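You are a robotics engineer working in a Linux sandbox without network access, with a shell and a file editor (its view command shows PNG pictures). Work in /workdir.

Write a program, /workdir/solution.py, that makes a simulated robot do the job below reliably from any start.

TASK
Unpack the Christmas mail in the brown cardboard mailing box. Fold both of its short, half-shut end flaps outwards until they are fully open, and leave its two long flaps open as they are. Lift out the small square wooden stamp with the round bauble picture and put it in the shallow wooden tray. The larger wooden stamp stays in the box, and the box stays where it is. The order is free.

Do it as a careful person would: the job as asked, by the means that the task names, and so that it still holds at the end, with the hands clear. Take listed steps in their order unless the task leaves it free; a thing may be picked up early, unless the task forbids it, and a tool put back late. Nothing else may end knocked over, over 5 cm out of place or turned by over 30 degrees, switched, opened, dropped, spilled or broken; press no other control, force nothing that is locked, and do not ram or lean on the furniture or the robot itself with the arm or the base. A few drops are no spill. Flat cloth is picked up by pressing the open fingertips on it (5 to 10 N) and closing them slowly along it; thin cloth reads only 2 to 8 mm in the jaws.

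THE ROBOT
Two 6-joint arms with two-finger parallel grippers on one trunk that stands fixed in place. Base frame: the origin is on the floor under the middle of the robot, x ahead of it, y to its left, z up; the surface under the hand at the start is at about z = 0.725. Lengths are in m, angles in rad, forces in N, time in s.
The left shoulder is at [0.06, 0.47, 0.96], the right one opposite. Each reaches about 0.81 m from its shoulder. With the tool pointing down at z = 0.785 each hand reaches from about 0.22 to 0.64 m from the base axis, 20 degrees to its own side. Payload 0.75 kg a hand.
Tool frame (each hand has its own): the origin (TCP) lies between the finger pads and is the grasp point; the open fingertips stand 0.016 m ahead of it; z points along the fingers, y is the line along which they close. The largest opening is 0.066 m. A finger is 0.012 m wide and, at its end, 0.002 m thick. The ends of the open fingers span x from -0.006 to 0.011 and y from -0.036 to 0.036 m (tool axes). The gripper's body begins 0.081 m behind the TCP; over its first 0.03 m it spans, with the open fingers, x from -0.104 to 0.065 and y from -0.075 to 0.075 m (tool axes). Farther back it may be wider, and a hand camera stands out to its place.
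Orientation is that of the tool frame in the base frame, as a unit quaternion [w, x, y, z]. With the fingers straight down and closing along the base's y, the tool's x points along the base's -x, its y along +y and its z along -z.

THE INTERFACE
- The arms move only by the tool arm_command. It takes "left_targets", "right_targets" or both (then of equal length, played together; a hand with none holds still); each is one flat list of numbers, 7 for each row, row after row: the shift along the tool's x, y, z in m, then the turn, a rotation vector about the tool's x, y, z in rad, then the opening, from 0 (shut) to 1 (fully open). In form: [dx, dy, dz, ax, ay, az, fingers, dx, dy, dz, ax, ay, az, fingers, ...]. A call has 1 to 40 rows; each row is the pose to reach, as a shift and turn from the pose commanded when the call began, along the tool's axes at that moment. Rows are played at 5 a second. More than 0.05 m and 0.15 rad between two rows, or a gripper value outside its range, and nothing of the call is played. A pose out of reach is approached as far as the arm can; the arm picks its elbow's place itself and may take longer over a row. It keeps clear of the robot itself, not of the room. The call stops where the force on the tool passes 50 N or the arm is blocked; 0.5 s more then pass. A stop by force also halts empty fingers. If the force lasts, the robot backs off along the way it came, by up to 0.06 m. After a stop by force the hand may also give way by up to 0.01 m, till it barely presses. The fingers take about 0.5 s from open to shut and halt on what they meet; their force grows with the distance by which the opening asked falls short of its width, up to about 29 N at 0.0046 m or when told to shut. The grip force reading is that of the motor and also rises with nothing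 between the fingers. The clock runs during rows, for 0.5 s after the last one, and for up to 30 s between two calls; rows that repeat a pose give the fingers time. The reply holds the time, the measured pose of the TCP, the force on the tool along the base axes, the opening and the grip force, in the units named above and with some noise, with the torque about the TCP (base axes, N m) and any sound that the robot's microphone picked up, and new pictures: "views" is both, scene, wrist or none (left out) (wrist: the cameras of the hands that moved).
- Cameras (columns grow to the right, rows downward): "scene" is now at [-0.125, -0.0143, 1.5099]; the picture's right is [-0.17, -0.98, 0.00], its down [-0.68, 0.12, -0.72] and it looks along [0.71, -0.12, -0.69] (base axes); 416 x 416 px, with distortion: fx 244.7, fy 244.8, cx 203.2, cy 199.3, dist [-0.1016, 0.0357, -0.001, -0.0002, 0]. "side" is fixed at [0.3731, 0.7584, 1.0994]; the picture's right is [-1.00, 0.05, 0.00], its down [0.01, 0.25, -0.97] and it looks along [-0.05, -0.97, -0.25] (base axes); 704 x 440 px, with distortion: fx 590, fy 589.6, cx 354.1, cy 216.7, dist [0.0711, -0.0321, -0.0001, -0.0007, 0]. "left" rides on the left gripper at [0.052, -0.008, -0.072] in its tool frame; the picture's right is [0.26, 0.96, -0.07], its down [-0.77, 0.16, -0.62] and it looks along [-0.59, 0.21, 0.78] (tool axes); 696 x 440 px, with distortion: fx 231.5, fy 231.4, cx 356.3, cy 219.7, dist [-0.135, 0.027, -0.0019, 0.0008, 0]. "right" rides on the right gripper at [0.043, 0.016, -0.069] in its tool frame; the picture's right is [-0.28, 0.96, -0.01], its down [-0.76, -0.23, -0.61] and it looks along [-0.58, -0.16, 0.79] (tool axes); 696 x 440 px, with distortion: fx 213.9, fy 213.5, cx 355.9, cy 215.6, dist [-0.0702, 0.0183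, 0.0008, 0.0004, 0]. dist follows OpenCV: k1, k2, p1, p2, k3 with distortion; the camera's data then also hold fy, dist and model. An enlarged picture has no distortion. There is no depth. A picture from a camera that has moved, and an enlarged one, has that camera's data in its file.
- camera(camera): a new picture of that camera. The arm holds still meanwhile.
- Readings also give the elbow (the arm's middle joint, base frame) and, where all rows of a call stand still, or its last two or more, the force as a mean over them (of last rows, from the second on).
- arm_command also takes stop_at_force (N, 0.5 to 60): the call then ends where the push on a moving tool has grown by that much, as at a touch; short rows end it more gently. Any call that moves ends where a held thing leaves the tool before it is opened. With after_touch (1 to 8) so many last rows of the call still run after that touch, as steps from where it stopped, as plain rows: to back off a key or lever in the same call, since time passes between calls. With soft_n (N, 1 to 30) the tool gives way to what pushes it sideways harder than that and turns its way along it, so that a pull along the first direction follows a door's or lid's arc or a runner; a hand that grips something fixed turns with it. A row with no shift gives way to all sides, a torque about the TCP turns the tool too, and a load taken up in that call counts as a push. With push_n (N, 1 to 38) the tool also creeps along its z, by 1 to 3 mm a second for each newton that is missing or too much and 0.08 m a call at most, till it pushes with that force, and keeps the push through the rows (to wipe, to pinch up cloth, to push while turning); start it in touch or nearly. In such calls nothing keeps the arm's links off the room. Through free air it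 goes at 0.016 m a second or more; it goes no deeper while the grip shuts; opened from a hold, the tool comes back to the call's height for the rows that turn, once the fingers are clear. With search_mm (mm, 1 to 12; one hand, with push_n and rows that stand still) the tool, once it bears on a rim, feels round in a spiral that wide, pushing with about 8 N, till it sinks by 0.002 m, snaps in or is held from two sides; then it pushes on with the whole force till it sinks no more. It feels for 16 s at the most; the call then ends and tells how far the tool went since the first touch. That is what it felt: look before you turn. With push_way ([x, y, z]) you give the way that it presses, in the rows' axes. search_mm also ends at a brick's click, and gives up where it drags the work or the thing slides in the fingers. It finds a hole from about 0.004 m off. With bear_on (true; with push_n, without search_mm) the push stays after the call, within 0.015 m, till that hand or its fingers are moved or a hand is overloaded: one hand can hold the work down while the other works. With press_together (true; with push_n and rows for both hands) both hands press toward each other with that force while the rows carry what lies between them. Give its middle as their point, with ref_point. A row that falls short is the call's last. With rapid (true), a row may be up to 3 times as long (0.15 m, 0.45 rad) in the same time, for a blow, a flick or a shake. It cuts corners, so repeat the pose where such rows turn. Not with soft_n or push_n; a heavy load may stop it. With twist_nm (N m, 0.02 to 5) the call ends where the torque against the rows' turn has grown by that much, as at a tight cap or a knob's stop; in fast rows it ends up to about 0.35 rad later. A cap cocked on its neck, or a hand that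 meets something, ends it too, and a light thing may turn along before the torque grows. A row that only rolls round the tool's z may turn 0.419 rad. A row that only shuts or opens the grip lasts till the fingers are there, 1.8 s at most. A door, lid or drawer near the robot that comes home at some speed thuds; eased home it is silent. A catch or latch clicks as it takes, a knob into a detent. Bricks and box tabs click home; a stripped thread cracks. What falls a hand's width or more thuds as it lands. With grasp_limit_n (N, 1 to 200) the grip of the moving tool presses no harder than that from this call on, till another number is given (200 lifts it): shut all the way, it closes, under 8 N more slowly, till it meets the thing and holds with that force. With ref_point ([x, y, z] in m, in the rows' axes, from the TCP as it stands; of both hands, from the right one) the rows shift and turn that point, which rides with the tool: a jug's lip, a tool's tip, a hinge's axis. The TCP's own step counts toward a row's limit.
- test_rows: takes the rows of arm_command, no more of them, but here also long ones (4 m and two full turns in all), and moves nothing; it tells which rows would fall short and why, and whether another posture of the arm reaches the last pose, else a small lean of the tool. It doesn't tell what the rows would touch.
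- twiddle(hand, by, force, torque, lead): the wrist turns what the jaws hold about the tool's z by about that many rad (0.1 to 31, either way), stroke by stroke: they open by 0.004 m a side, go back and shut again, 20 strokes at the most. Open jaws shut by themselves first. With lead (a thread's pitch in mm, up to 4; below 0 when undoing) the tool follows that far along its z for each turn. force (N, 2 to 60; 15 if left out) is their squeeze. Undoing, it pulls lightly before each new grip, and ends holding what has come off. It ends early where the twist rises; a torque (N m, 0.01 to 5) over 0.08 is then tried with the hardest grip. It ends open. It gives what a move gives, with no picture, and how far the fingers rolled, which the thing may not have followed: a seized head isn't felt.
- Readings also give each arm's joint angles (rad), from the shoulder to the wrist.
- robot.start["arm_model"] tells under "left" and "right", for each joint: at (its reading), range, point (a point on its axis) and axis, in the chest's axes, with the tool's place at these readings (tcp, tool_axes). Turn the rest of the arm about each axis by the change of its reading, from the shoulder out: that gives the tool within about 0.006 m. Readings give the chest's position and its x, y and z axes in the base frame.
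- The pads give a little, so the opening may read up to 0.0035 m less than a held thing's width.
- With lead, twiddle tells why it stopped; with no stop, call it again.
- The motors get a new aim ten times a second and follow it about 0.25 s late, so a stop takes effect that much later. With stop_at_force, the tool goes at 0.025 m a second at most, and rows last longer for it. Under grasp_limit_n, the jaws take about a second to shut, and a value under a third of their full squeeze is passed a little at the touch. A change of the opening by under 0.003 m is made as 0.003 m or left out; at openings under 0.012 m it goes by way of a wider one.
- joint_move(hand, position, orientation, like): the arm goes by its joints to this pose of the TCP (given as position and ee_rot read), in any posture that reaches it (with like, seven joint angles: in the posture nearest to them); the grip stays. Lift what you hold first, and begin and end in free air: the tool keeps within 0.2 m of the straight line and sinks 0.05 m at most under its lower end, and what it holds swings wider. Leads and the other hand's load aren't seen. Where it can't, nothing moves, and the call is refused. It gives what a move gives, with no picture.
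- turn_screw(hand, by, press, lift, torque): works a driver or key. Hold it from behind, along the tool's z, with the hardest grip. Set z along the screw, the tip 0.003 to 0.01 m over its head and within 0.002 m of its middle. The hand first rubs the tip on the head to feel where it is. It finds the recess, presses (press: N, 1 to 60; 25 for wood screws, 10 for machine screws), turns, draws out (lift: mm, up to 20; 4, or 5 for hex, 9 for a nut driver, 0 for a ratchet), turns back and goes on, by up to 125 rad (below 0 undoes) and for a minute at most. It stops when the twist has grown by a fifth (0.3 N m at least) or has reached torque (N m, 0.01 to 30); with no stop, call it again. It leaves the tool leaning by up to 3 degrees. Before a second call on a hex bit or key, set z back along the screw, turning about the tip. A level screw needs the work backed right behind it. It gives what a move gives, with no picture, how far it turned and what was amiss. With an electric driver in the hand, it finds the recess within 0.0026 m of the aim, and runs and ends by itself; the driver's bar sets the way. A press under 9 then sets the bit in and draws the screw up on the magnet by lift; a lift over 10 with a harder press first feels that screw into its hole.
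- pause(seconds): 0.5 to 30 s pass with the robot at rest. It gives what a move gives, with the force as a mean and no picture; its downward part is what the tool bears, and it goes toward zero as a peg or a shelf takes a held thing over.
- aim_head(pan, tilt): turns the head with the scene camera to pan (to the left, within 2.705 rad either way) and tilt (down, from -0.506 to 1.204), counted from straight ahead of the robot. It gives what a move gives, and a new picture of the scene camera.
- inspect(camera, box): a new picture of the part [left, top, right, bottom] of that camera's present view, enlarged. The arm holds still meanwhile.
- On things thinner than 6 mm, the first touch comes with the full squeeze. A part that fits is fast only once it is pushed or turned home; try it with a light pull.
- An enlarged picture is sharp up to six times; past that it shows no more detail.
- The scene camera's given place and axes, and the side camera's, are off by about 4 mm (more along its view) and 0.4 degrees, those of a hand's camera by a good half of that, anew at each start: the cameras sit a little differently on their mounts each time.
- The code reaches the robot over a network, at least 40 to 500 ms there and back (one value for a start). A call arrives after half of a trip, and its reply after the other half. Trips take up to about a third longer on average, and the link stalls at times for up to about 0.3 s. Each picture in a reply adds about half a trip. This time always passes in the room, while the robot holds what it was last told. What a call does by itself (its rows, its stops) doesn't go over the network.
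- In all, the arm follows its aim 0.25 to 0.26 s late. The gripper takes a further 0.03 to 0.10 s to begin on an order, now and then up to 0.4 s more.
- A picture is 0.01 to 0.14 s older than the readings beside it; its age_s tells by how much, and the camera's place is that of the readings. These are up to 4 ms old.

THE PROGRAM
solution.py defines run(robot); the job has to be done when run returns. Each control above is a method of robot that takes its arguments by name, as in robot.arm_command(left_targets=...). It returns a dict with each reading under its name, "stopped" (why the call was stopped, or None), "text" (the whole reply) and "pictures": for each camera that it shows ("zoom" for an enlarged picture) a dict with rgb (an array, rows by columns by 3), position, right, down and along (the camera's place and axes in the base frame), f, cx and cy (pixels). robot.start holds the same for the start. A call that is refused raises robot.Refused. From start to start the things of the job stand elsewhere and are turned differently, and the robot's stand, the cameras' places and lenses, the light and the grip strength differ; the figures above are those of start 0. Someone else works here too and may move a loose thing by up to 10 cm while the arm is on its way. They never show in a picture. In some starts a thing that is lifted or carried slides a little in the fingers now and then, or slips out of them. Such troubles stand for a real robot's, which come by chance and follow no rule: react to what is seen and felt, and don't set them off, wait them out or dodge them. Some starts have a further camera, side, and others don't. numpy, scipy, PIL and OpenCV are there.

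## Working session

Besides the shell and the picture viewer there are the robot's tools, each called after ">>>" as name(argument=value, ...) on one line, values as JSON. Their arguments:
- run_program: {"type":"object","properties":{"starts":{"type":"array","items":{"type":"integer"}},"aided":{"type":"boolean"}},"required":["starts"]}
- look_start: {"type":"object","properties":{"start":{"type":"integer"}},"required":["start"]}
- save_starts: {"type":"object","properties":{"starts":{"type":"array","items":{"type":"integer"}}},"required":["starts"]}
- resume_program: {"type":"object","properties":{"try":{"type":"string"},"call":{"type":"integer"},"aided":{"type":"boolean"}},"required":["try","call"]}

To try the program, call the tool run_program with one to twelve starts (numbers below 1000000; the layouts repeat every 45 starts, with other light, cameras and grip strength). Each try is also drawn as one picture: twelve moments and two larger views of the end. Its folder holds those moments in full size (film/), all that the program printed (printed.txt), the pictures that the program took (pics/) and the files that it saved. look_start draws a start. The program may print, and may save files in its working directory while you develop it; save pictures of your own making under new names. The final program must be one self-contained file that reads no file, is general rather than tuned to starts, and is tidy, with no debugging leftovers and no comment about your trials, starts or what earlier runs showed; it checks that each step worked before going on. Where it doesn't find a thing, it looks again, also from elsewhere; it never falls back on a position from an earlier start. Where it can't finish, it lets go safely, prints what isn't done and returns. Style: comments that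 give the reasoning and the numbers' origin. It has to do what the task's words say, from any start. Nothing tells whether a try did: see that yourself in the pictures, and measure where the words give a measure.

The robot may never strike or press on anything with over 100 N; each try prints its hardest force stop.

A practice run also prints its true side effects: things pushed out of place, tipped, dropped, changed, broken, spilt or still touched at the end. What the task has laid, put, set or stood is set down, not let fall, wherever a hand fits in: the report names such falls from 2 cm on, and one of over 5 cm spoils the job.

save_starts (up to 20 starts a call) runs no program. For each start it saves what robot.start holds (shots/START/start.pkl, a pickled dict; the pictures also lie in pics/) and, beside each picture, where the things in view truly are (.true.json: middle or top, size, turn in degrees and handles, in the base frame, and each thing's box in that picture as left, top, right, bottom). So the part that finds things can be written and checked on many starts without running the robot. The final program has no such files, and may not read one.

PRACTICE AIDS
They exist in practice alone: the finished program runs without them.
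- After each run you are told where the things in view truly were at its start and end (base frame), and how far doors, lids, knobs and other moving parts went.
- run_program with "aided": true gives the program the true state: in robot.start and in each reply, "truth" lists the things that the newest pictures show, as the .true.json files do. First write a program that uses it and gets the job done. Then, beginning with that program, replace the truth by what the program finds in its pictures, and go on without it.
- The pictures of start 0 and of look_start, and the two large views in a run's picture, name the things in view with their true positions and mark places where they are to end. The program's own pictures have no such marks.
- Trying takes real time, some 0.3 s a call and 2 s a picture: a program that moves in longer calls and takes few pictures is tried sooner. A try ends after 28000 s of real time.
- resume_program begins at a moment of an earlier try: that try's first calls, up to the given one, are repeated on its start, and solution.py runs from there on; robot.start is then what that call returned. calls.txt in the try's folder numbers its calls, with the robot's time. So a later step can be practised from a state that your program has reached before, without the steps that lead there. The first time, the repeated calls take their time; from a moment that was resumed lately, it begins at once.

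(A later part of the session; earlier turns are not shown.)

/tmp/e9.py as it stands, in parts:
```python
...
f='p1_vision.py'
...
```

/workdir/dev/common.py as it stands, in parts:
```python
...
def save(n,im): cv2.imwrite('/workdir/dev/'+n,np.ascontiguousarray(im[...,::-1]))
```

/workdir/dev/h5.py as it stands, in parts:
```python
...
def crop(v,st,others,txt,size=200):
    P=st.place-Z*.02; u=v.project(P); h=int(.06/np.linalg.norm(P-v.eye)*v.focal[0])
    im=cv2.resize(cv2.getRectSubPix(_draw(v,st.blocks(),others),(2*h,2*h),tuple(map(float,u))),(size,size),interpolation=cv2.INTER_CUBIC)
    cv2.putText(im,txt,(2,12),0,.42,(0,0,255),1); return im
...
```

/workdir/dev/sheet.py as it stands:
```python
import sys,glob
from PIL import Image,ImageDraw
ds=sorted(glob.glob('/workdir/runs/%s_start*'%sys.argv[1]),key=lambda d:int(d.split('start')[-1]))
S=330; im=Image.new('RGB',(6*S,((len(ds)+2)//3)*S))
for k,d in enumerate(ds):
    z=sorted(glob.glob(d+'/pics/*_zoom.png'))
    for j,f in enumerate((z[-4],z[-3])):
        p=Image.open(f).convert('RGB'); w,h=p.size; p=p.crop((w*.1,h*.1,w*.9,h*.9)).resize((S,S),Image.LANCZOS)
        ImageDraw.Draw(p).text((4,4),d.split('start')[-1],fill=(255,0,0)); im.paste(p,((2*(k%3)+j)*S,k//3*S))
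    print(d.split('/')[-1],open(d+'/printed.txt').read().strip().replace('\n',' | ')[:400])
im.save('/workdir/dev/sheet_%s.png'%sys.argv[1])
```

>>> run_program(starts=[58527,121539,126040,130541,139542,144043,148544,153000,157501,162002,166503,171004])

```text
start 58527: the program ran to its end; ended at 348 s after 138 calls; force stops 0; side effects: none; picture: runs/033_start58527/film.png
truly, at the start (base frame, m): mailing box left flap middle [0.467, 0.324, 0.879], turned to 30.0 degrees (shut 0.0, open 112.0); mailing box right flap middle [0.446, 0.038, 0.879], turned to 30.0 degrees (shut 0.0, open 106.0); bauble stamp middle [0.457, 0.181, 0.83], turned -94.0 degrees; wooden stamp tray top [0.397, -0.253, 0.794], turned 110.0 degrees; mailing box front flap middle [0.381, 0.187, 0.896], turned to 116.0 degrees (shut 0.0, open 116.0); star stamp middle [0.314, -0.191, 0.807], turned 115.0 degrees; mailing box back flap middle [0.524, 0.177, 0.898], turned to 99.0 degrees (shut 0.0, open 99.0); mailing box middle [0.457, 0.181, 0.828], turned -94.0 degrees; gingerbread stamp middle [0.457, 0.181, 0.805], turned -94.0 degrees; tree stamp middle [0.353, -0.281, 0.807], turned 106.0 degrees; wooden stamp tray middle [0.397, -0.253, 0.802], turned 110.0 degrees; snowflake stamp middle [0.388, -0.374, 0.807], turned 104.0 degrees
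truly, at the end (base frame, m): mailing box left flap middle [0.484, 0.358, 0.889], turned to 118.3 degrees (shut 0.0, open 112.0); mailing box right flap middle [0.443, -0.003, 0.889], turned to 121.4 degrees (shut 0.0, open 106.0); bauble stamp middle [0.448, -0.248, 0.807], turned 86.0 degrees; wooden stamp tray top [0.397, -0.253, 0.794], turned 110.0 degrees; snowflake stamp middle [0.388, -0.374, 0.807], turned 104.0 degrees; tree stamp middle [0.353, -0.281, 0.807], turned 106.0 degrees; mailing box front flap middle [0.388, 0.187, 0.896], turned to 116.1 degrees (shut 0.0, open 116.0); wooden stamp tray middle [0.397, -0.253, 0.802], turned 110.0 degrees; ink mixing tile middle [0.61, -0.568, 0.791], turned -48.0 degrees; star stamp middle [0.314, -0.191, 0.807], turned 115.0 degrees; mailing box back flap middle [0.531, 0.17, 0.898], turned to 99.0 degrees (shut 0.0, open 99.0)
truly, parts that move: mailing box left flap turns from 0 (shut) to 112 (open) degrees: 30 at the start, 30 to 119.9 on the way, 118.3 at the end; mailing box right flap turns from 0 (shut) to 106 (open) degrees: 30 at the start, 29.8 to 122.3 on the way, 121.4 at the end; mailing box front flap turns from 0 (shut) to 116 (open) degrees: 116 at the start, 116 to 116.1 on the way, 116.1 at the end; mailing box back flap turns from 0 (shut) to 99 (open) degrees: 99 at the start, 99 to 99 on the way, 99 at the end
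Done: both end flaps are open and the bauble stamp lies in the tray.

start 121539: the program ran to its end; ended at 615 s after 284 calls; force stops 0; side effects: none; picture: runs/033_start121539/film.png
truly, at the start (base frame, m): mailing box left flap middle [0.534, 0.272, 0.797], turned to 30.0 degrees (shut 0.0, open 112.0); mailing box right flap middle [0.539, 0.018, 0.797], turned to 30.0 degrees (shut 0.0, open 106.0); bauble stamp middle [0.536, 0.145, 0.751], turned -89.0 degrees; wooden stamp tray top [0.509, -0.203, 0.72], turned -113.0 degrees; mailing box front flap middle [0.469, 0.144, 0.813], turned to 116.0 degrees (shut 0.0, open 116.0); mailing box back flap middle [0.596, 0.146, 0.815], turned to 99.0 degrees (shut 0.0, open 99.0); wooden stamp tray middle [0.509, -0.203, 0.728], turned -113.0 degrees; mailing box middle [0.536, 0.145, 0.751], turned -89.0 degrees; tree stamp middle [0.555, -0.212, 0.731], turned -118.0 degrees; gingerbread stamp middle [0.536, 0.145, 0.73], turned -89.0 degrees; snowflake stamp middle [0.587, -0.137, 0.731], turned -120.0 degrees; star stamp middle [0.526, -0.289, 0.731], turned -109.0 degrees
truly, at the end (base frame, m): mailing box left flap middle [0.535, 0.302, 0.806], turned to 123.3 degrees (shut 0.0, open 112.0); mailing box right flap middle [0.541, -0.022, 0.806], turned to 121.5 degrees (shut 0.0, open 106.0); bauble stamp middle [0.469, -0.242, 0.731], turned 149.0 degrees; wooden stamp tray top [0.511, -0.202, 0.72], turned -113.0 degrees
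truly, parts that move: mailing box left flap turns from 0 (shut) to 112 (open) degrees: 30 at the start, 30 to 123.3 on the way, 123.3 at the end; mailing box right flap turns from 0 (shut) to 106 (open) degrees: 30 at the start, 29.9 to 121.5 on the way, 121.5 at the end; mailing box front flap turns from 0 (shut) to 116 (open) degrees: 116 at the start, 116 to 116.1 on the way, 116.1 at the end; mailing box back flap turns from 0 (shut) to 99 (open) degrees: 99 at the start, 99 to 99 on the way, 99 at the end
Broke off: the right arm stopped in row 20 (right hand): the held thing left the tool; the commanded pose is now the measured one
Broke off: the right arm stopped in row 8 (right hand): the held thing left the tool; the commanded pose is now the measured one
Broke off: the right arm stopped in row 9 (right hand): the held thing left the tool; the commanded pose is now the measured one
Done: both end flaps are open and the bauble stamp lies in the tray.

start 126040: the program ran to its end; ended at 273 s after 116 calls; force stops 0; side effects: none; picture: runs/033_start126040/film.png
truly, at the start (base frame, m): mailing box left flap middle [0.528, 0.27, 0.8], turned to 30.0 degrees (shut 0.0, open 112.0); mailing box right flap middle [0.49, 0.012, 0.8], turned to 30.0 degrees (shut 0.0, open 106.0); bauble stamp middle [0.509, 0.141, 0.751], turned -98.0 degrees; wooden stamp tray top [0.384, -0.168, 0.721], turned 169.0 degrees; mailing box front flap middle [0.44, 0.151, 0.816], turned to 116.0 degrees (shut 0.0, open 116.0); mailing box back flap middle [0.57, 0.132, 0.819], turned to 99.0 degrees (shut 0.0, open 99.0); mailing box middle [0.509, 0.141, 0.753], turned -98.0 degrees; wooden stamp tray middle [0.384, -0.168, 0.728], turned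 169.0 degrees; gingerbread stamp middle [0.509, 0.141, 0.73], turned -98.0 degrees; star stamp middle [0.305, -0.206, 0.732], turned 173.0 degrees; tree stamp middle [0.383, -0.217, 0.732], turned 164.0 degrees; snowflake stamp middle [0.46, -0.233, 0.732], turned 162.0 degrees; white wrapping paper middle [0.739, 0.131, 0.734]
truly, at the end (base frame, m): mailing box left flap middle [0.536, 0.298, 0.81], turned to 117.2 degrees (shut 0.0, open 112.0); mailing box right flap middle [0.484, -0.029, 0.81], turned to 120.9 degrees (shut 0.0, open 106.0); bauble stamp middle [0.325, -0.098, 0.732], turned -8.0 degrees; wooden stamp tray top [0.384, -0.168, 0.721], turned 169.0 degrees; ink mixing tile middle [0.513, -0.535, 0.719], turned -81.0 degrees
truly, parts that move: mailing box left flap turns from 0 (shut) to 112 (open) degrees: 30 at the start, 30 to 117.2 on the way, 117.2 at the end; mailing box right flap turns from 0 (shut) to 106 (open) degrees: 30 at the start, 29.8 to 121.2 on the way, 120.9 at the end; mailing box front flap turns from 0 (shut) to 116 (open) degrees: 116 at the start, 116 to 116.3 on the way, 116.3 at the end; mailing box back flap turns from 0 (shut) to 99 (open) degrees: 99 at the start, 99 to 99.1 on the way, 99.1 at the end; embossing press lever turns from 0 (shut) to 23 (open) degrees: -0 at the start, -0 to -0 on the way, -0 at the end
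Done: both end flaps are open and the bauble stamp lies in the tray.

start 130541: the program ran to its end; ended at 383 s after 144 calls; force stops 0; side effects: none; picture: runs/033_start130541/film.png
truly, at the start (base frame, m): mailing box left flap middle [0.473, 0.238, 0.888], turned to 30.0 degrees (shut 0.0, open 112.0); mailing box right flap middle [0.438, -0.038, 0.888], turned to 30.0 degrees (shut 0.0, open 106.0); bauble stamp middle [0.456, 0.1, 0.835], turned -97.0 degrees; wooden stamp tray top [0.429, -0.335, 0.802], turned 89.0 degrees; mailing box front flap middle [0.383, 0.109, 0.904], turned to 116.0 degrees (shut 0.0, open 116.0); mailing box back flap middle [0.52, 0.092, 0.907], turned to 99.0 degrees (shut 0.0, open 99.0); mailing box middle [0.456, 0.1, 0.836], turned -97.0 degrees; gingerbread stamp middle [0.456, 0.1, 0.811], turned -97.0 degrees; star stamp middle [0.375, -0.255, 0.814], turned 94.0 degrees; tree stamp middle [0.379, -0.344, 0.814], turned 85.0 degrees; white wrapping paper middle [0.723, 0.12, 0.818]; wooden stamp tray middle [0.429, -0.335, 0.811], turned 89.0 degrees; paper gift bag middle [0.737, 0.117, 0.809]; large cellophane bag middle [0.739, 0.094, 0.816]
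truly, at the end (base frame, m): mailing box left flap middle [0.479, 0.268, 0.897], turned to 122.3 degrees (shut 0.0, open 112.0); mailing box right flap middle [0.431, -0.081, 0.898], turned to 118.5 degrees (shut 0.0, open 106.0); bauble stamp middle [0.495, -0.359, 0.814], turned 85.0 degrees; wooden stamp tray top [0.429, -0.335, 0.802], turned 89.0 degrees; snowflake stamp middle [0.377, -0.433, 0.814], turned 82.0 degrees; tree stamp middle [0.379, -0.344, 0.814], turned 85.0 degrees; wooden stamp tray middle [0.429, -0.335, 0.811], turned 89.0 degrees; ink mixing tile middle [0.53, -0.641, 0.799], turned -65.0 degrees; star stamp middle [0.376, -0.255, 0.814], turned 94.0 degrees; felt wiping block middle [0.657, -0.592, 0.809], turned -22.0 degrees
truly, parts that move: mailing box left flap turns from 0 (shut) to 112 (open) degrees: 30 at the start, 30 to 122.3 on the way, 122.3 at the end; mailing box right flap turns from 0 (shut) to 106 (open) degrees: 30 at the start, 29.9 to 123.5 on the way, 118.5 at the end; mailing box front flap turns from 0 (shut) to 116 (open) degrees: 116 at the start, 116 to 116.3 on the way, 116.3 at the end; mailing box back flap turns from 0 (shut) to 99 (open) degrees: 99 at the start, 99 to 99.1 on the way, 99.1 at the end
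Broke off: the right hand lies otherwise than was planned for
Done: both end flaps are open and the bauble stamp lies in the tray.

start 139542: the program ran to its end; ended at 324 s after 139 calls; force stops 0; side effects: none; picture: runs/033_start139542/film.png
truly, at the start (base frame, m): mailing box left flap middle [0.491, 0.284, 0.816], turned to 30.0 degrees (shut 0.0, open 112.0); mailing box right flap middle [0.512, 0.036, 0.816], turned to 30.0 degrees (shut 0.0, open 106.0); bauble stamp middle [0.501, 0.16, 0.771], turned -85.0 degrees; wooden stamp tray top [0.488, -0.175, 0.741], turned 18.0 degrees; mailing box front flap middle [0.436, 0.154, 0.831], turned to 116.0 degrees (shut 0.0, open 116.0); snowflake stamp middle [0.386, -0.16, 0.752], turned 11.0 degrees; tree stamp middle [0.465, -0.135, 0.752], turned 14.0 degrees; mailing box back flap middle [0.56, 0.165, 0.833], turned to 99.0 degrees (shut 0.0, open 99.0); wooden stamp tray middle [0.488, -0.175, 0.749], turned 18.0 degrees; star stamp middle [0.543, -0.105, 0.752], turned 23.0 degrees; mailing box middle [0.501, 0.16, 0.771], turned -85.0 degrees; gingerbread stamp middle [0.501, 0.16, 0.75], turned -85.0 degrees; white wrapping paper middle [0.735, 0.203, 0.754]
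truly, at the end (base frame, m): mailing box left flap middle [0.493, 0.326, 0.825], turned to 120.3 degrees (shut 0.0, open 112.0); mailing box right flap middle [0.51, 0.009, 0.824], turned to 123.4 degrees (shut 0.0, open 106.0); bauble stamp middle [0.489, -0.198, 0.752], turned 156.0 degrees; wooden stamp tray top [0.488, -0.175, 0.741], turned 18.0 degrees; mailing box front flap middle [0.435, 0.165, 0.831], turned to 116.2 degrees (shut 0.0, open 116.0)
truly, parts that move: mailing box left flap turns from 0 (shut) to 112 (open) degrees: 30 at the start, 30 to 120.3 on the way, 120.3 at the end; mailing box right flap turns from 0 (shut) to 106 (open) degrees: 30 at the start, 29.8 to 123.4 on the way, 123.4 at the end; mailing box front flap turns from 0 (shut) to 116 (open) degrees: 116 at the start, 116 to 116.2 on the way, 116.2 at the end; mailing box back flap turns from 0 (shut) to 99 (open) degrees: 99 at the start, 99 to 99.1 on the way, 99.1 at the end; embossing press lever turns from 0 (shut) to 23 (open) degrees: -0 at the start, -0 to -0 on the way, -0 at the end
Done: both end flaps are open and the bauble stamp lies in the tray.

start 144043: the program ran to its end; ended at 341 s after 140 calls; force stops 0; side effects: none; picture: runs/033_start144043/film.png
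truly, at the start (base frame, m): mailing box left flap middle [0.493, 0.264, 0.769], turned to 30.0 degrees (shut 0.0, open 112.0); mailing box right flap middle [0.48, 0.021, 0.769], turned to 30.0 degrees (shut 0.0, open 106.0); bauble stamp middle [0.487, 0.142, 0.727], turned -93.0 degrees; wooden stamp tray top [0.501, -0.182, 0.697], turned -76.0 degrees; mailing box front flap middle [0.422, 0.146, 0.784], turned to 116.0 degrees (shut 0.0, open 116.0); snowflake stamp middle [0.527, -0.082, 0.708], turned -83.0 degrees; mailing box back flap middle [0.544, 0.139, 0.786], turned to 99.0 degrees (shut 0.0, open 99.0); wooden stamp tray middle [0.501, -0.182, 0.705], turned -76.0 degrees; mailing box middle [0.487, 0.142, 0.726], turned -93.0 degrees; gingerbread stamp middle [0.487, 0.142, 0.706], turned -93.0 degrees; tree stamp middle [0.546, -0.161, 0.708], turned -81.0 degrees; star stamp middle [0.57, -0.24, 0.708], turned -72.0 degrees
truly, at the end (base frame, m): mailing box left flap middle [0.495, 0.302, 0.775], turned to 132.5 degrees (shut 0.0, open 112.0); mailing box right flap middle [0.478, -0.012, 0.777], turned to 122.8 degrees (shut 0.0, open 106.0); bauble stamp middle [0.462, -0.166, 0.708], turned 146.0 degrees; wooden stamp tray top [0.501, -0.182, 0.697], turned -76.0 degrees
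truly, parts that move: mailing box left flap turns from 0 (shut) to 112 (open) degrees: 30 at the start, 30 to 132.5 on the way, 132.5 at the end; mailing box right flap turns from 0 (shut) to 106 (open) degrees: 30 at the start, 29.9 to 122.8 on the way, 122.8 at the end; mailing box front flap turns from 0 (shut) to 116 (open) degrees: 116 at the start, 116 to 116 on the way, 116 at the end; mailing box back flap turns from 0 (shut) to 99 (open) degrees: 99 at the start, 99 to 99 on the way, 99 at the end
Done: both end flaps are open and the bauble stamp lies in the tray.

start 148544: the program ran to its end; ended at 343 s after 140 calls; force stops 0; side effects: none; picture: runs/033_start148544/film.png
truly, at the start (base frame, m): mailing box left flap middle [0.486, 0.334, 0.783], turned to 30.0 degrees (shut 0.0, open 112.0); mailing box right flap middle [0.516, 0.076, 0.783], turned to 30.0 degrees (shut 0.0, open 106.0); bauble stamp middle [0.501, 0.205, 0.743], turned -83.0 degrees; wooden stamp tray top [0.524, -0.134, 0.71], turned -20.0 degrees; mailing box front flap middle [0.433, 0.197, 0.799], turned to 116.0 degrees (shut 0.0, open 116.0); mailing box back flap middle [0.561, 0.212, 0.801], turned to 99.0 degrees (shut 0.0, open 99.0); snowflake stamp middle [0.455, -0.06, 0.721], turned -27.0 degrees; mailing box middle [0.501, 0.205, 0.739], turned -83.0 degrees; gingerbread stamp middle [0.501, 0.205, 0.72], turned -83.0 degrees; tree stamp middle [0.531, -0.089, 0.721], turned -25.0 degrees; wooden stamp tray middle [0.524, -0.134, 0.717], turned -20.0 degrees; star stamp middle [0.609, -0.113, 0.721], turned -16.0 degrees
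truly, at the end (base frame, m): mailing box left flap middle [0.488, 0.372, 0.792], turned to 123.8 degrees (shut 0.0, open 112.0); mailing box right flap middle [0.52, 0.043, 0.793], turned to 120.6 degrees (shut 0.0, open 106.0); bauble stamp middle [0.526, -0.153, 0.721], turned 156.0 degrees; wooden stamp tray top [0.524, -0.134, 0.71], turned -20.0 degrees
truly, parts that move: mailing box left flap turns from 0 (shut) to 112 (open) degrees: 30 at the start, 30 to 123.8 on the way, 123.8 at the end; mailing box right flap turns from 0 (shut) to 106 (open) degrees: 30 at the start, 29.9 to 120.6 on the way, 120.6 at the end; mailing box front flap turns from 0 (shut) to 116 (open) degrees: 116 at the start, 116 to 116.1 on the way, 116.1 at the end; mailing box back flap turns from 0 (shut) to 99 (open) degrees: 99 at the start, 99 to 99 on the way, 99 at the end
Done: both end flaps are open and the bauble stamp lies in the tray.

start 153000: the program ran to its end; ended at 387 s after 139 calls; force stops 0; side effects: none; picture: runs/033_start153000/film.png
truly, at the start (base frame, m): mailing box left flap middle [0.465, 0.206, 0.804], turned to 30.0 degrees (shut 0.0, open 112.0); mailing box right flap middle [0.444, -0.055, 0.804], turned to 30.0 degrees (shut 0.0, open 106.0); bauble stamp middle [0.454, 0.076, 0.764], turned -95.0 degrees; wooden stamp tray top [0.433, -0.26, 0.731], turned 89.0 degrees; mailing box front flap middle [0.385, 0.081, 0.819], turned to 116.0 degrees (shut 0.0, open 116.0); mailing box back flap middle [0.516, 0.071, 0.822], turned to 99.0 degrees (shut 0.0, open 99.0); mailing box middle [0.454, 0.076, 0.759], turned -95.0 degrees; gingerbread stamp middle [0.454, 0.076, 0.74], turned -95.0 degrees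; star stamp middle [0.381, -0.188, 0.743], turned 94.0 degrees; tree stamp middle [0.384, -0.268, 0.743], turned 85.0 degrees; wooden stamp tray middle [0.433, -0.26, 0.739], turned 89.0 degrees; snowflake stamp middle [0.382, -0.347, 0.743], turned 82.0 degrees; white wrapping paper middle [0.699, 0.094, 0.745]; paper gift bag middle [0.712, 0.09, 0.737]; large cellophane bag middle [0.711, 0.069, 0.743]; white chipboard tag middle [0.726, 0.393, 0.725], turned 14.0 degrees
truly, at the end (base frame, m): mailing box left flap middle [0.471, 0.248, 0.813], turned to 121.9 degrees (shut 0.0, open 112.0); mailing box right flap middle [0.448, -0.082, 0.814], turned to 118.2 degrees (shut 0.0, open 106.0); bauble stamp middle [0.479, -0.192, 0.743], turned -97.0 degrees; wooden stamp tray top [0.436, -0.258, 0.731], turned 89.0 degrees; snowflake stamp middle [0.385, -0.345, 0.743], turned 82.0 degrees; ink mixing tile middle [0.462, -0.573, 0.728], turned -104.0 degrees; tree stamp middle [0.387, -0.266, 0.743], turned 84.0 degrees
truly, parts that move: mailing box left flap turns from 0 (shut) to 112 (open) degrees: 30 at the start, 30 to 121.9 on the way, 121.9 at the end; mailing box right flap turns from 0 (shut) to 106 (open) degrees: 30 at the start, 29.8 to 123.7 on the way, 118.2 at the end; mailing box front flap turns from 0 (shut) to 116 (open) degrees: 116 at the start, 116 to 116.2 on the way, 116.2 at the end; mailing box back flap turns from 0 (shut) to 99 (open) degrees: 99 at the start, 99 to 99 on the way, 99 at the end
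Done: both end flaps are open and the bauble stamp lies in the tray.

start 157501: the program ran to its end; ended at 346 s after 144 calls; force stops 0; side effects: none; picture: runs/033_start157501/film.png
truly, at the start (base frame, m): mailing box left flap middle [0.488, 0.229, 0.791], turned to 30.0 degrees (shut 0.0, open 112.0); mailing box right flap middle [0.499, -0.022, 0.791], turned to 30.0 degrees (shut 0.0, open 106.0); bauble stamp middle [0.494, 0.104, 0.747], turned -88.0 degrees; wooden stamp tray top [0.447, -0.315, 0.716], turned 88.0 degrees; mailing box front flap middle [0.427, 0.101, 0.806], turned to 116.0 degrees (shut 0.0, open 116.0); mailing box back flap middle [0.552, 0.106, 0.809], turned to 99.0 degrees (shut 0.0, open 99.0); star stamp middle [0.399, -0.244, 0.727], turned 93.0 degrees; mailing box middle [0.494, 0.104, 0.746], turned -88.0 degrees; gingerbread stamp middle [0.494, 0.104, 0.725], turned -88.0 degrees; tree stamp middle [0.401, -0.322, 0.727], turned 84.0 degrees; wooden stamp tray middle [0.447, -0.315, 0.724], turned 88.0 degrees; snowflake stamp middle [0.398, -0.399, 0.727], turned 81.0 degrees
truly, at the end (base frame, m): mailing box left flap middle [0.482, 0.272, 0.797], turned to 134.6 degrees (shut 0.0, open 112.0); mailing box right flap middle [0.501, -0.051, 0.8], turned to 121.2 degrees (shut 0.0, open 106.0); bauble stamp middle [0.492, -0.319, 0.727], turned 122.0 degrees; wooden stamp tray top [0.448, -0.315, 0.716], turned 88.0 degrees; snowflake stamp middle [0.398, -0.399, 0.727], turned 81.0 degrees; tree stamp middle [0.401, -0.321, 0.727], turned 84.0 degrees; wooden stamp tray middle [0.448, -0.315, 0.724], turned 88.0 degrees
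truly, parts that move: mailing box left flap turns from 0 (shut) to 112 (open) degrees: 30 at the start, 30 to 134.6 on the way, 134.6 at the end; mailing box right flap turns from 0 (shut) to 106 (open) degrees: 30 at the start, 29.8 to 121.2 on the way, 121.2 at the end; mailing box front flap turns from 0 (shut) to 116 (open) degrees: 116 at the start, 115.9 to 116.3 on the way, 115.9 at the end; mailing box back flap turns from 0 (shut) to 99 (open) degrees: 99 at the start, 99 to 99.8 on the way, 99.8 at the end
Done: both end flaps are open and the bauble stamp lies in the tray.

start 162002: the program ran to its end; ended at 323 s after 141 calls; force stops 0; side effects: none; picture: runs/033_start162002/film.png
truly, at the start (base frame, m): mailing box left flap middle [0.456, 0.295, 0.796], turned to 30.0 degrees (shut 0.0, open 112.0); mailing box right flap middle [0.457, 0.021, 0.796], turned to 30.0 degrees (shut 0.0, open 106.0); bauble stamp middle [0.457, 0.158, 0.756], turned -90.0 degrees; wooden stamp tray top [0.372, -0.229, 0.724], turned 86.0 degrees; star stamp middle [0.321, -0.15, 0.736], turned 91.0 degrees; mailing box front flap middle [0.384, 0.158, 0.812], turned to 116.0 degrees (shut 0.0, open 116.0); mailing box back flap middle [0.521, 0.158, 0.814], turned to 99.0 degrees (shut 0.0, open 99.0); tree stamp middle [0.32, -0.235, 0.736], turned 82.0 degrees; wooden stamp tray middle [0.372, -0.229, 0.732], turned 86.0 degrees; mailing box middle [0.457, 0.158, 0.752], turned -90.0 degrees; gingerbread stamp middle [0.457, 0.158, 0.734], turned -90.0 degrees; snowflake stamp middle [0.315, -0.32, 0.736], turned 80.0 degrees; white wrapping paper middle [0.704, 0.185, 0.738]; paper gift bag middle [0.717, 0.182, 0.731]; large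 cellophane bag middle [0.719, 0.161, 0.737]; white chipboard tag middle [0.71, 0.576, 0.72], turned -15.0 degrees
truly, at the end (base frame, m): mailing box left flap middle [0.456, 0.336, 0.804], turned to 126.0 degrees (shut 0.0, open 112.0); mailing box right flap middle [0.46, -0.015, 0.806], turned to 119.6 degrees (shut 0.0, open 106.0); bauble stamp middle [0.426, -0.237, 0.736], turned 150.0 degrees; wooden stamp tray top [0.374, -0.228, 0.724], turned 86.0 degrees; snowflake stamp middle [0.317, -0.318, 0.736], turned 80.0 degrees; ink mixing tile middle [0.548, -0.517, 0.722], turned -65.0 degrees
truly, parts that move: mailing box left flap turns from 0 (shut) to 112 (open) degrees: 30 at the start, 30 to 126 on the way, 126 at the end; mailing box right flap turns from 0 (shut) to 106 (open) degrees: 30 at the start, 29.8 to 119.7 on the way, 119.6 at the end; mailing box front flap turns from 0 (shut) to 116 (open) degrees: 116 at the start, 116 to 116.2 on the way, 116.2 at the end; mailing box back flap turns from 0 (shut) to 99 (open) degrees: 99 at the start, 99 to 99.1 on the way, 99.1 at the end
Done: both end flaps are open and the bauble stamp lies in the tray.

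start 166503: the program ran to its end; ended at 351 s after 148 calls; force stops 0; side effects: none; picture: runs/033_start166503/film.png
truly, at the start (base frame, m): mailing box left flap middle [0.462, 0.324, 0.886], turned to 30.0 degrees (shut 0.0, open 112.0); mailing box right flap middle [0.479, 0.045, 0.886], turned to 30.0 degrees (shut 0.0, open 106.0); bauble stamp middle [0.47, 0.185, 0.841], turned -87.0 degrees; wooden stamp tray top [0.384, -0.185, 0.806], turned -137.0 degrees; mailing box front flap middle [0.397, 0.18, 0.902], turned to 116.0 degrees (shut 0.0, open 116.0); wooden stamp tray middle [0.384, -0.185, 0.815], turned -137.0 degrees; tree stamp middle [0.43, -0.22, 0.819], turned -141.0 degrees; snowflake stamp middle [0.494, -0.16, 0.819], turned -144.0 degrees; mailing box back flap middle [0.536, 0.188, 0.905], turned to 99.0 degrees (shut 0.0, open 99.0); star stamp middle [0.37, -0.283, 0.819], turned -132.0 degrees; mailing box middle [0.47, 0.185, 0.837], turned -87.0 degrees; gingerbread stamp middle [0.47, 0.185, 0.816], turned -87.0 degrees
truly, at the end (base frame, m): mailing box left flap middle [0.476, 0.359, 0.896], turned to 119.0 degrees (shut 0.0, open 112.0); mailing box right flap middle [0.471, 0.003, 0.895], turned to 124.5 degrees (shut 0.0, open 106.0); bauble stamp middle [0.359, -0.164, 0.819], turned -116.0 degrees; wooden stamp tray top [0.384, -0.185, 0.806], turned -137.0 degrees; star stamp middle [0.37, -0.283, 0.819], turned -132.0 degrees; mailing box front flap middle [0.399, 0.183, 0.902], turned to 116.0 degrees (shut 0.0, open 116.0); ink mixing tile middle [0.613, -0.538, 0.803], turned -77.0 degrees; tree stamp middle [0.43, -0.22, 0.819], turned -141.0 degrees
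truly, parts that move: mailing box left flap turns from 0 (shut) to 112 (open) degrees: 30 at the start, 30 to 119 on the way, 119 at the end; mailing box right flap turns from 0 (shut) to 106 (open) degrees: 30 at the start, 30 to 124.5 on the way, 124.5 at the end; mailing box front flap turns from 0 (shut) to 116 (open) degrees: 116 at the start, 116 to 116 on the way, 116 at the end; mailing box back flap turns from 0 (shut) to 99 (open) degrees: 99 at the start, 99 to 99 on the way, 99 at the end
Broke off: the right hand doesn't see box and tray where they were
Done: both end flaps are open and the bauble stamp lies in the tray.

start 171004: the program ran to its end; ended at 314 s after 134 calls; force stops 0; side effects: none; picture: runs/033_start171004/film.png
truly, at the start (base frame, m): mailing box left flap middle [0.562, 0.273, 0.894], turned to 30.0 degrees (shut 0.0, open 112.0); mailing box right flap middle [0.526, -0.036, 0.894], turned to 30.0 degrees (shut 0.0, open 106.0); bauble stamp middle [0.544, 0.119, 0.843], turned -97.0 degrees; wooden stamp tray top [0.443, -0.217, 0.808], turned -8.0 degrees; mailing box front flap middle [0.462, 0.128, 0.912], turned to 116.0 degrees (shut 0.0, open 116.0); snowflake stamp middle [0.346, -0.153, 0.821], turned -14.0 degrees; tree stamp middle [0.44, -0.166, 0.821], turned -12.0 degrees; wooden stamp tray middle [0.443, -0.217, 0.817], turned -8.0 degrees; mailing box back flap middle [0.616, 0.11, 0.915], turned to 99.0 degrees (shut 0.0, open 99.0); mailing box middle [0.544, 0.119, 0.842], turned -97.0 degrees; gingerbread stamp middle [0.544, 0.119, 0.818], turned -97.0 degrees; star stamp middle [0.534, -0.174, 0.821], turned -3.0 degrees
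truly, at the end (base frame, m): mailing box left flap middle [0.565, 0.31, 0.903], turned to 128.0 degrees (shut 0.0, open 112.0); mailing box right flap middle [0.515, -0.086, 0.905], turned to 121.3 degrees (shut 0.0, open 106.0); bauble stamp middle [0.433, -0.243, 0.821], turned -37.0 degrees; wooden stamp tray top [0.443, -0.216, 0.808], turned -8.0 degrees; ink mixing tile middle [0.577, -0.621, 0.805], turned -46.0 degrees; wooden stamp tray middle [0.443, -0.216, 0.817], turned -8.0 degrees; mailing box front flap middle [0.458, 0.121, 0.912], turned to 116.3 degrees (shut 0.0, open 116.0)
truly, parts that move: mailing box left flap turns from 0 (shut) to 112 (open) degrees: 30 at the start, 30 to 128 on the way, 128 at the end; mailing box right flap turns from 0 (shut) to 106 (open) degrees: 30 at the start, 29.7 to 121.3 on the way, 121.3 at the end; mailing box front flap turns from 0 (shut) to 116 (open) degrees: 116 at the start, 116 to 116.3 on the way, 116.3 at the end; mailing box back flap turns from 0 (shut) to 99 (open) degrees: 99 at the start, 99 to 99.1 on the way, 99.1 at the end
Done: both end flaps are open and the bauble stamp lies in the tray.
```

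```bash
cd /workdir && cp solution.py dev/solution_033.py && python3 dev/sheet.py 033 | cut -c1-60
```

```text
033_start58527 Done: both end flaps are open and the bauble 
033_start121539 Broke off: the right arm stopped in row 20 (
033_start126040 Done: both end flaps are open and the bauble
033_start130541 Broke off: the right hand lies otherwise tha
033_start139542 Done: both end flaps are open and the bauble
033_start144043 Done: both end flaps are open and the bauble
033_start148544 Done: both end flaps are open and the bauble
033_start153000 Done: both end flaps are open and the bauble
033_start157501 Done: both end flaps are open and the bauble
033_start162002 Done: both end flaps are open and the bauble
033_start166503 Broke off: the right hand doesn't see box an
033_start171004 Done: both end flaps are open and the bauble
```

View /workdir/dev/sheet_033.png

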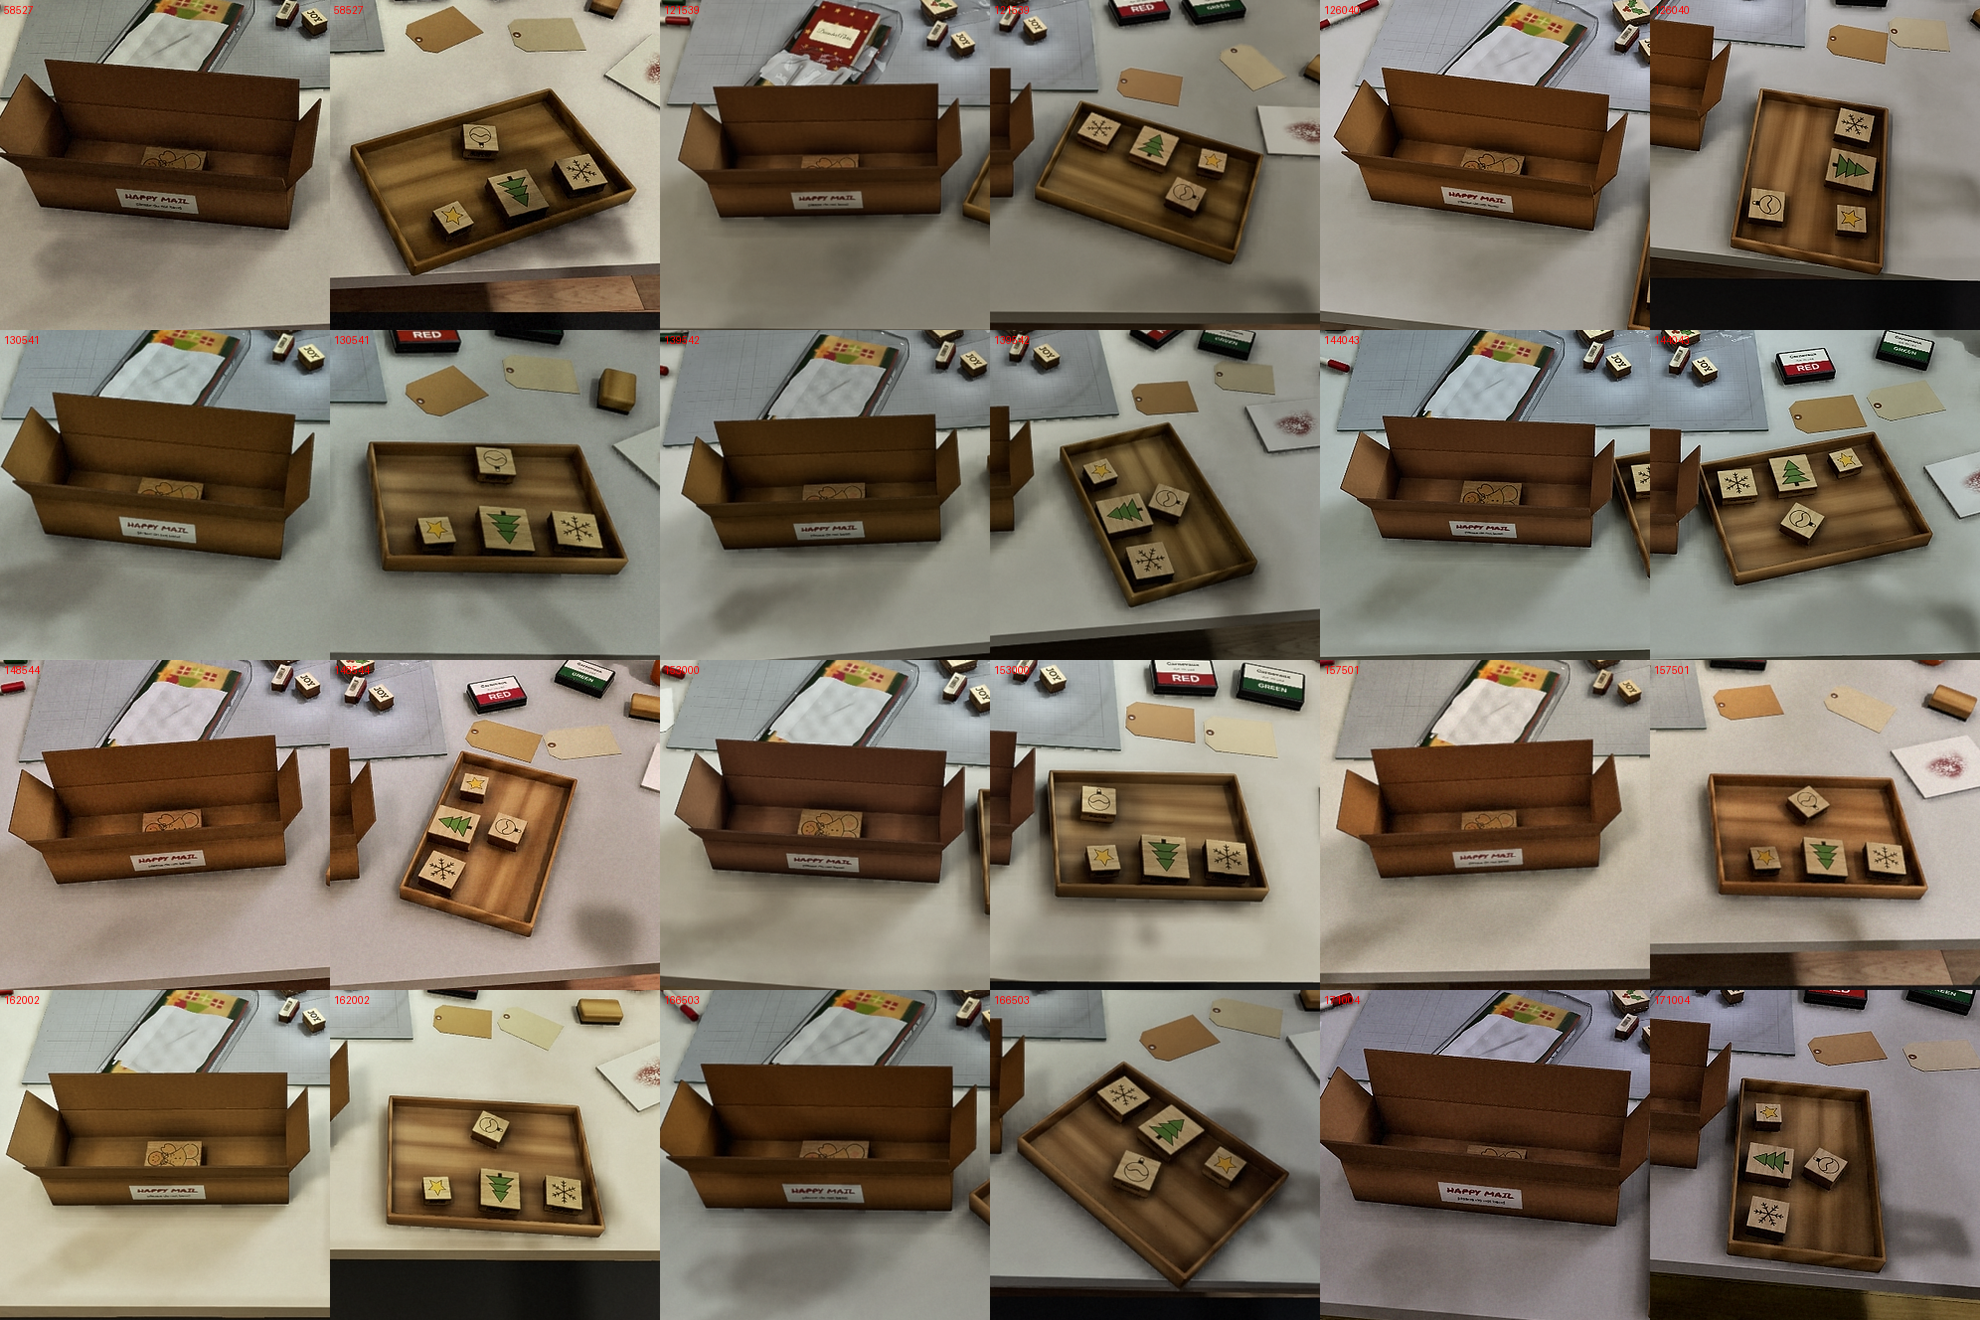

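View /workdir/runs/033_start121539/film.png

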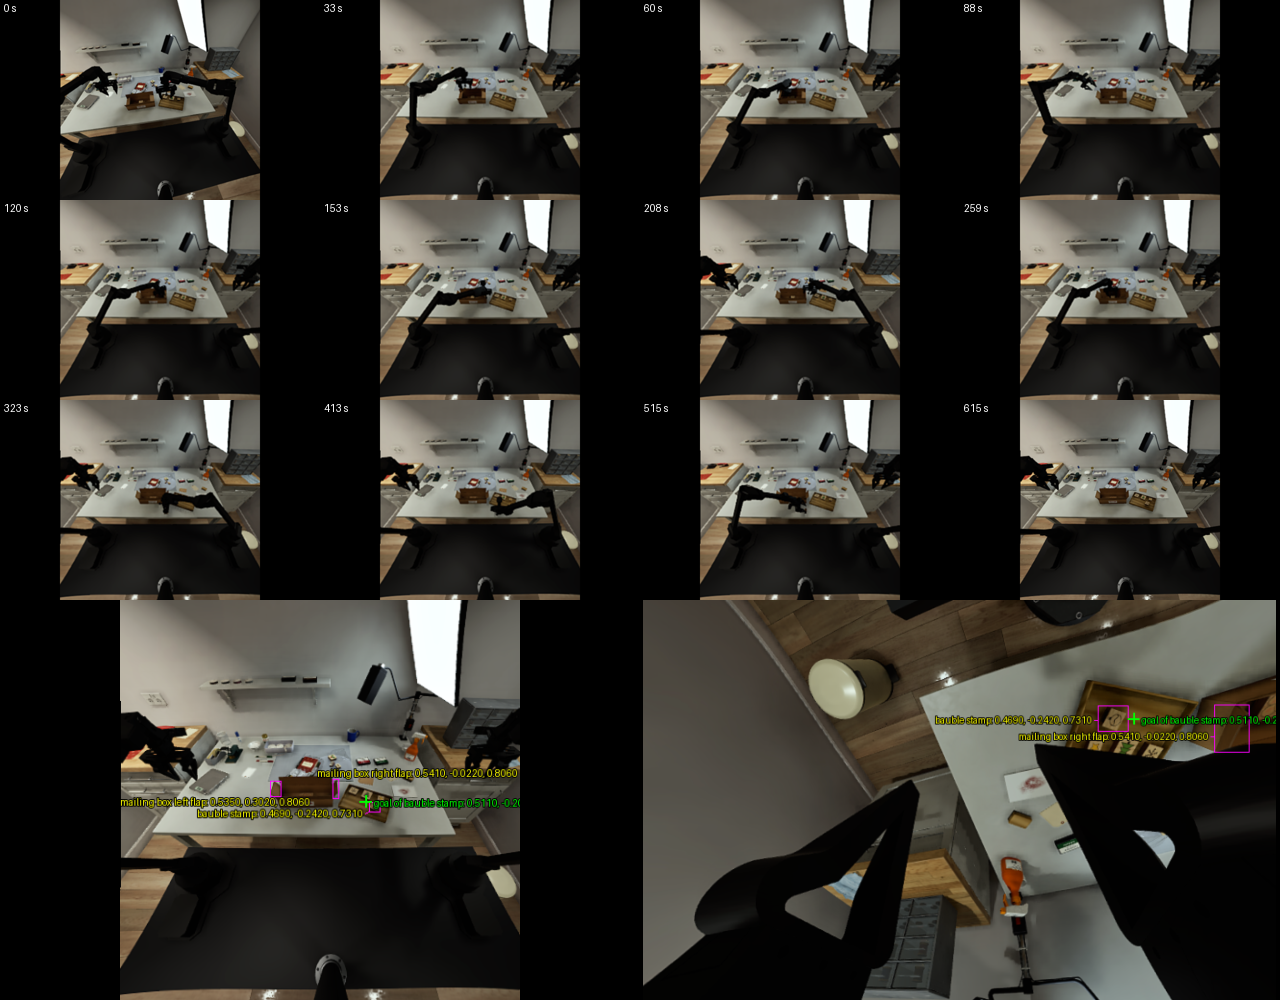

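```bash
cd /workdir && python3 - <<'EOF'
import glob
from PIL import Image,ImageDraw
z={int(f.split('/')[-1][:3]):f for f in glob.glob('runs/033_start121539/pics/*_zoom.png')}
ks=[k+2 for k in sorted(z) if k>100 and k-1 not in z and k+1 in z and k+2 in z][1:]
S=300; im=Image.new('RGB',(S*4,S*((len(ks)+3)//4)))
for i,k in enumerate(ks):
    p=Image.open(z[k]).convert('RGB'); w,h=p.size; p=p.crop((w*.25,h*.1,w,h*.85)).resize((S,S),Image.LANCZOS); ImageDraw.Draw(p).text((4,4),str(k),fill=(255,0,0)); im.paste(p,(i%4*S,i//4*S))
im.save('dev/v_121539.png')
EOF
cmp solution.py runs/033_start171004/solution.py && echo same-as-run; grep -nE "truth|open\(|pickle|_say|print\(|start [0-9]|trial|practice" solution.py
```

```text
same-as-run
1627:            print("Broke off:", trouble)
1641:        print("Not done:", ", ".join(job.undone))
1643:        print("Done: both end flaps are open and the bauble stamp lies in the tray.")
```

View /workdir/dev/v_121539.png

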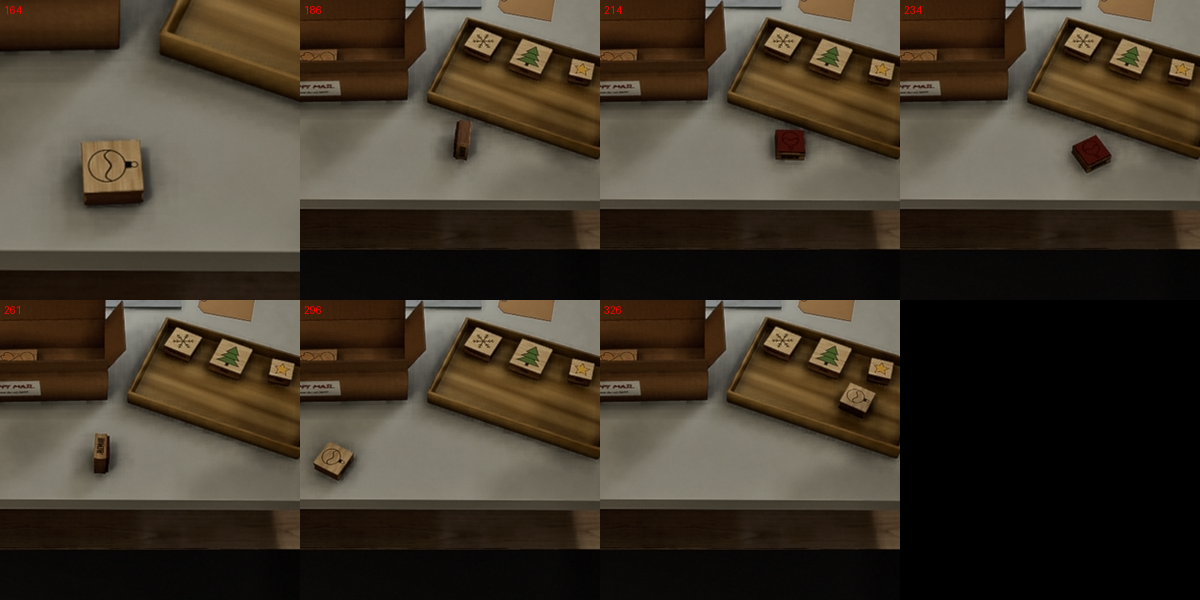

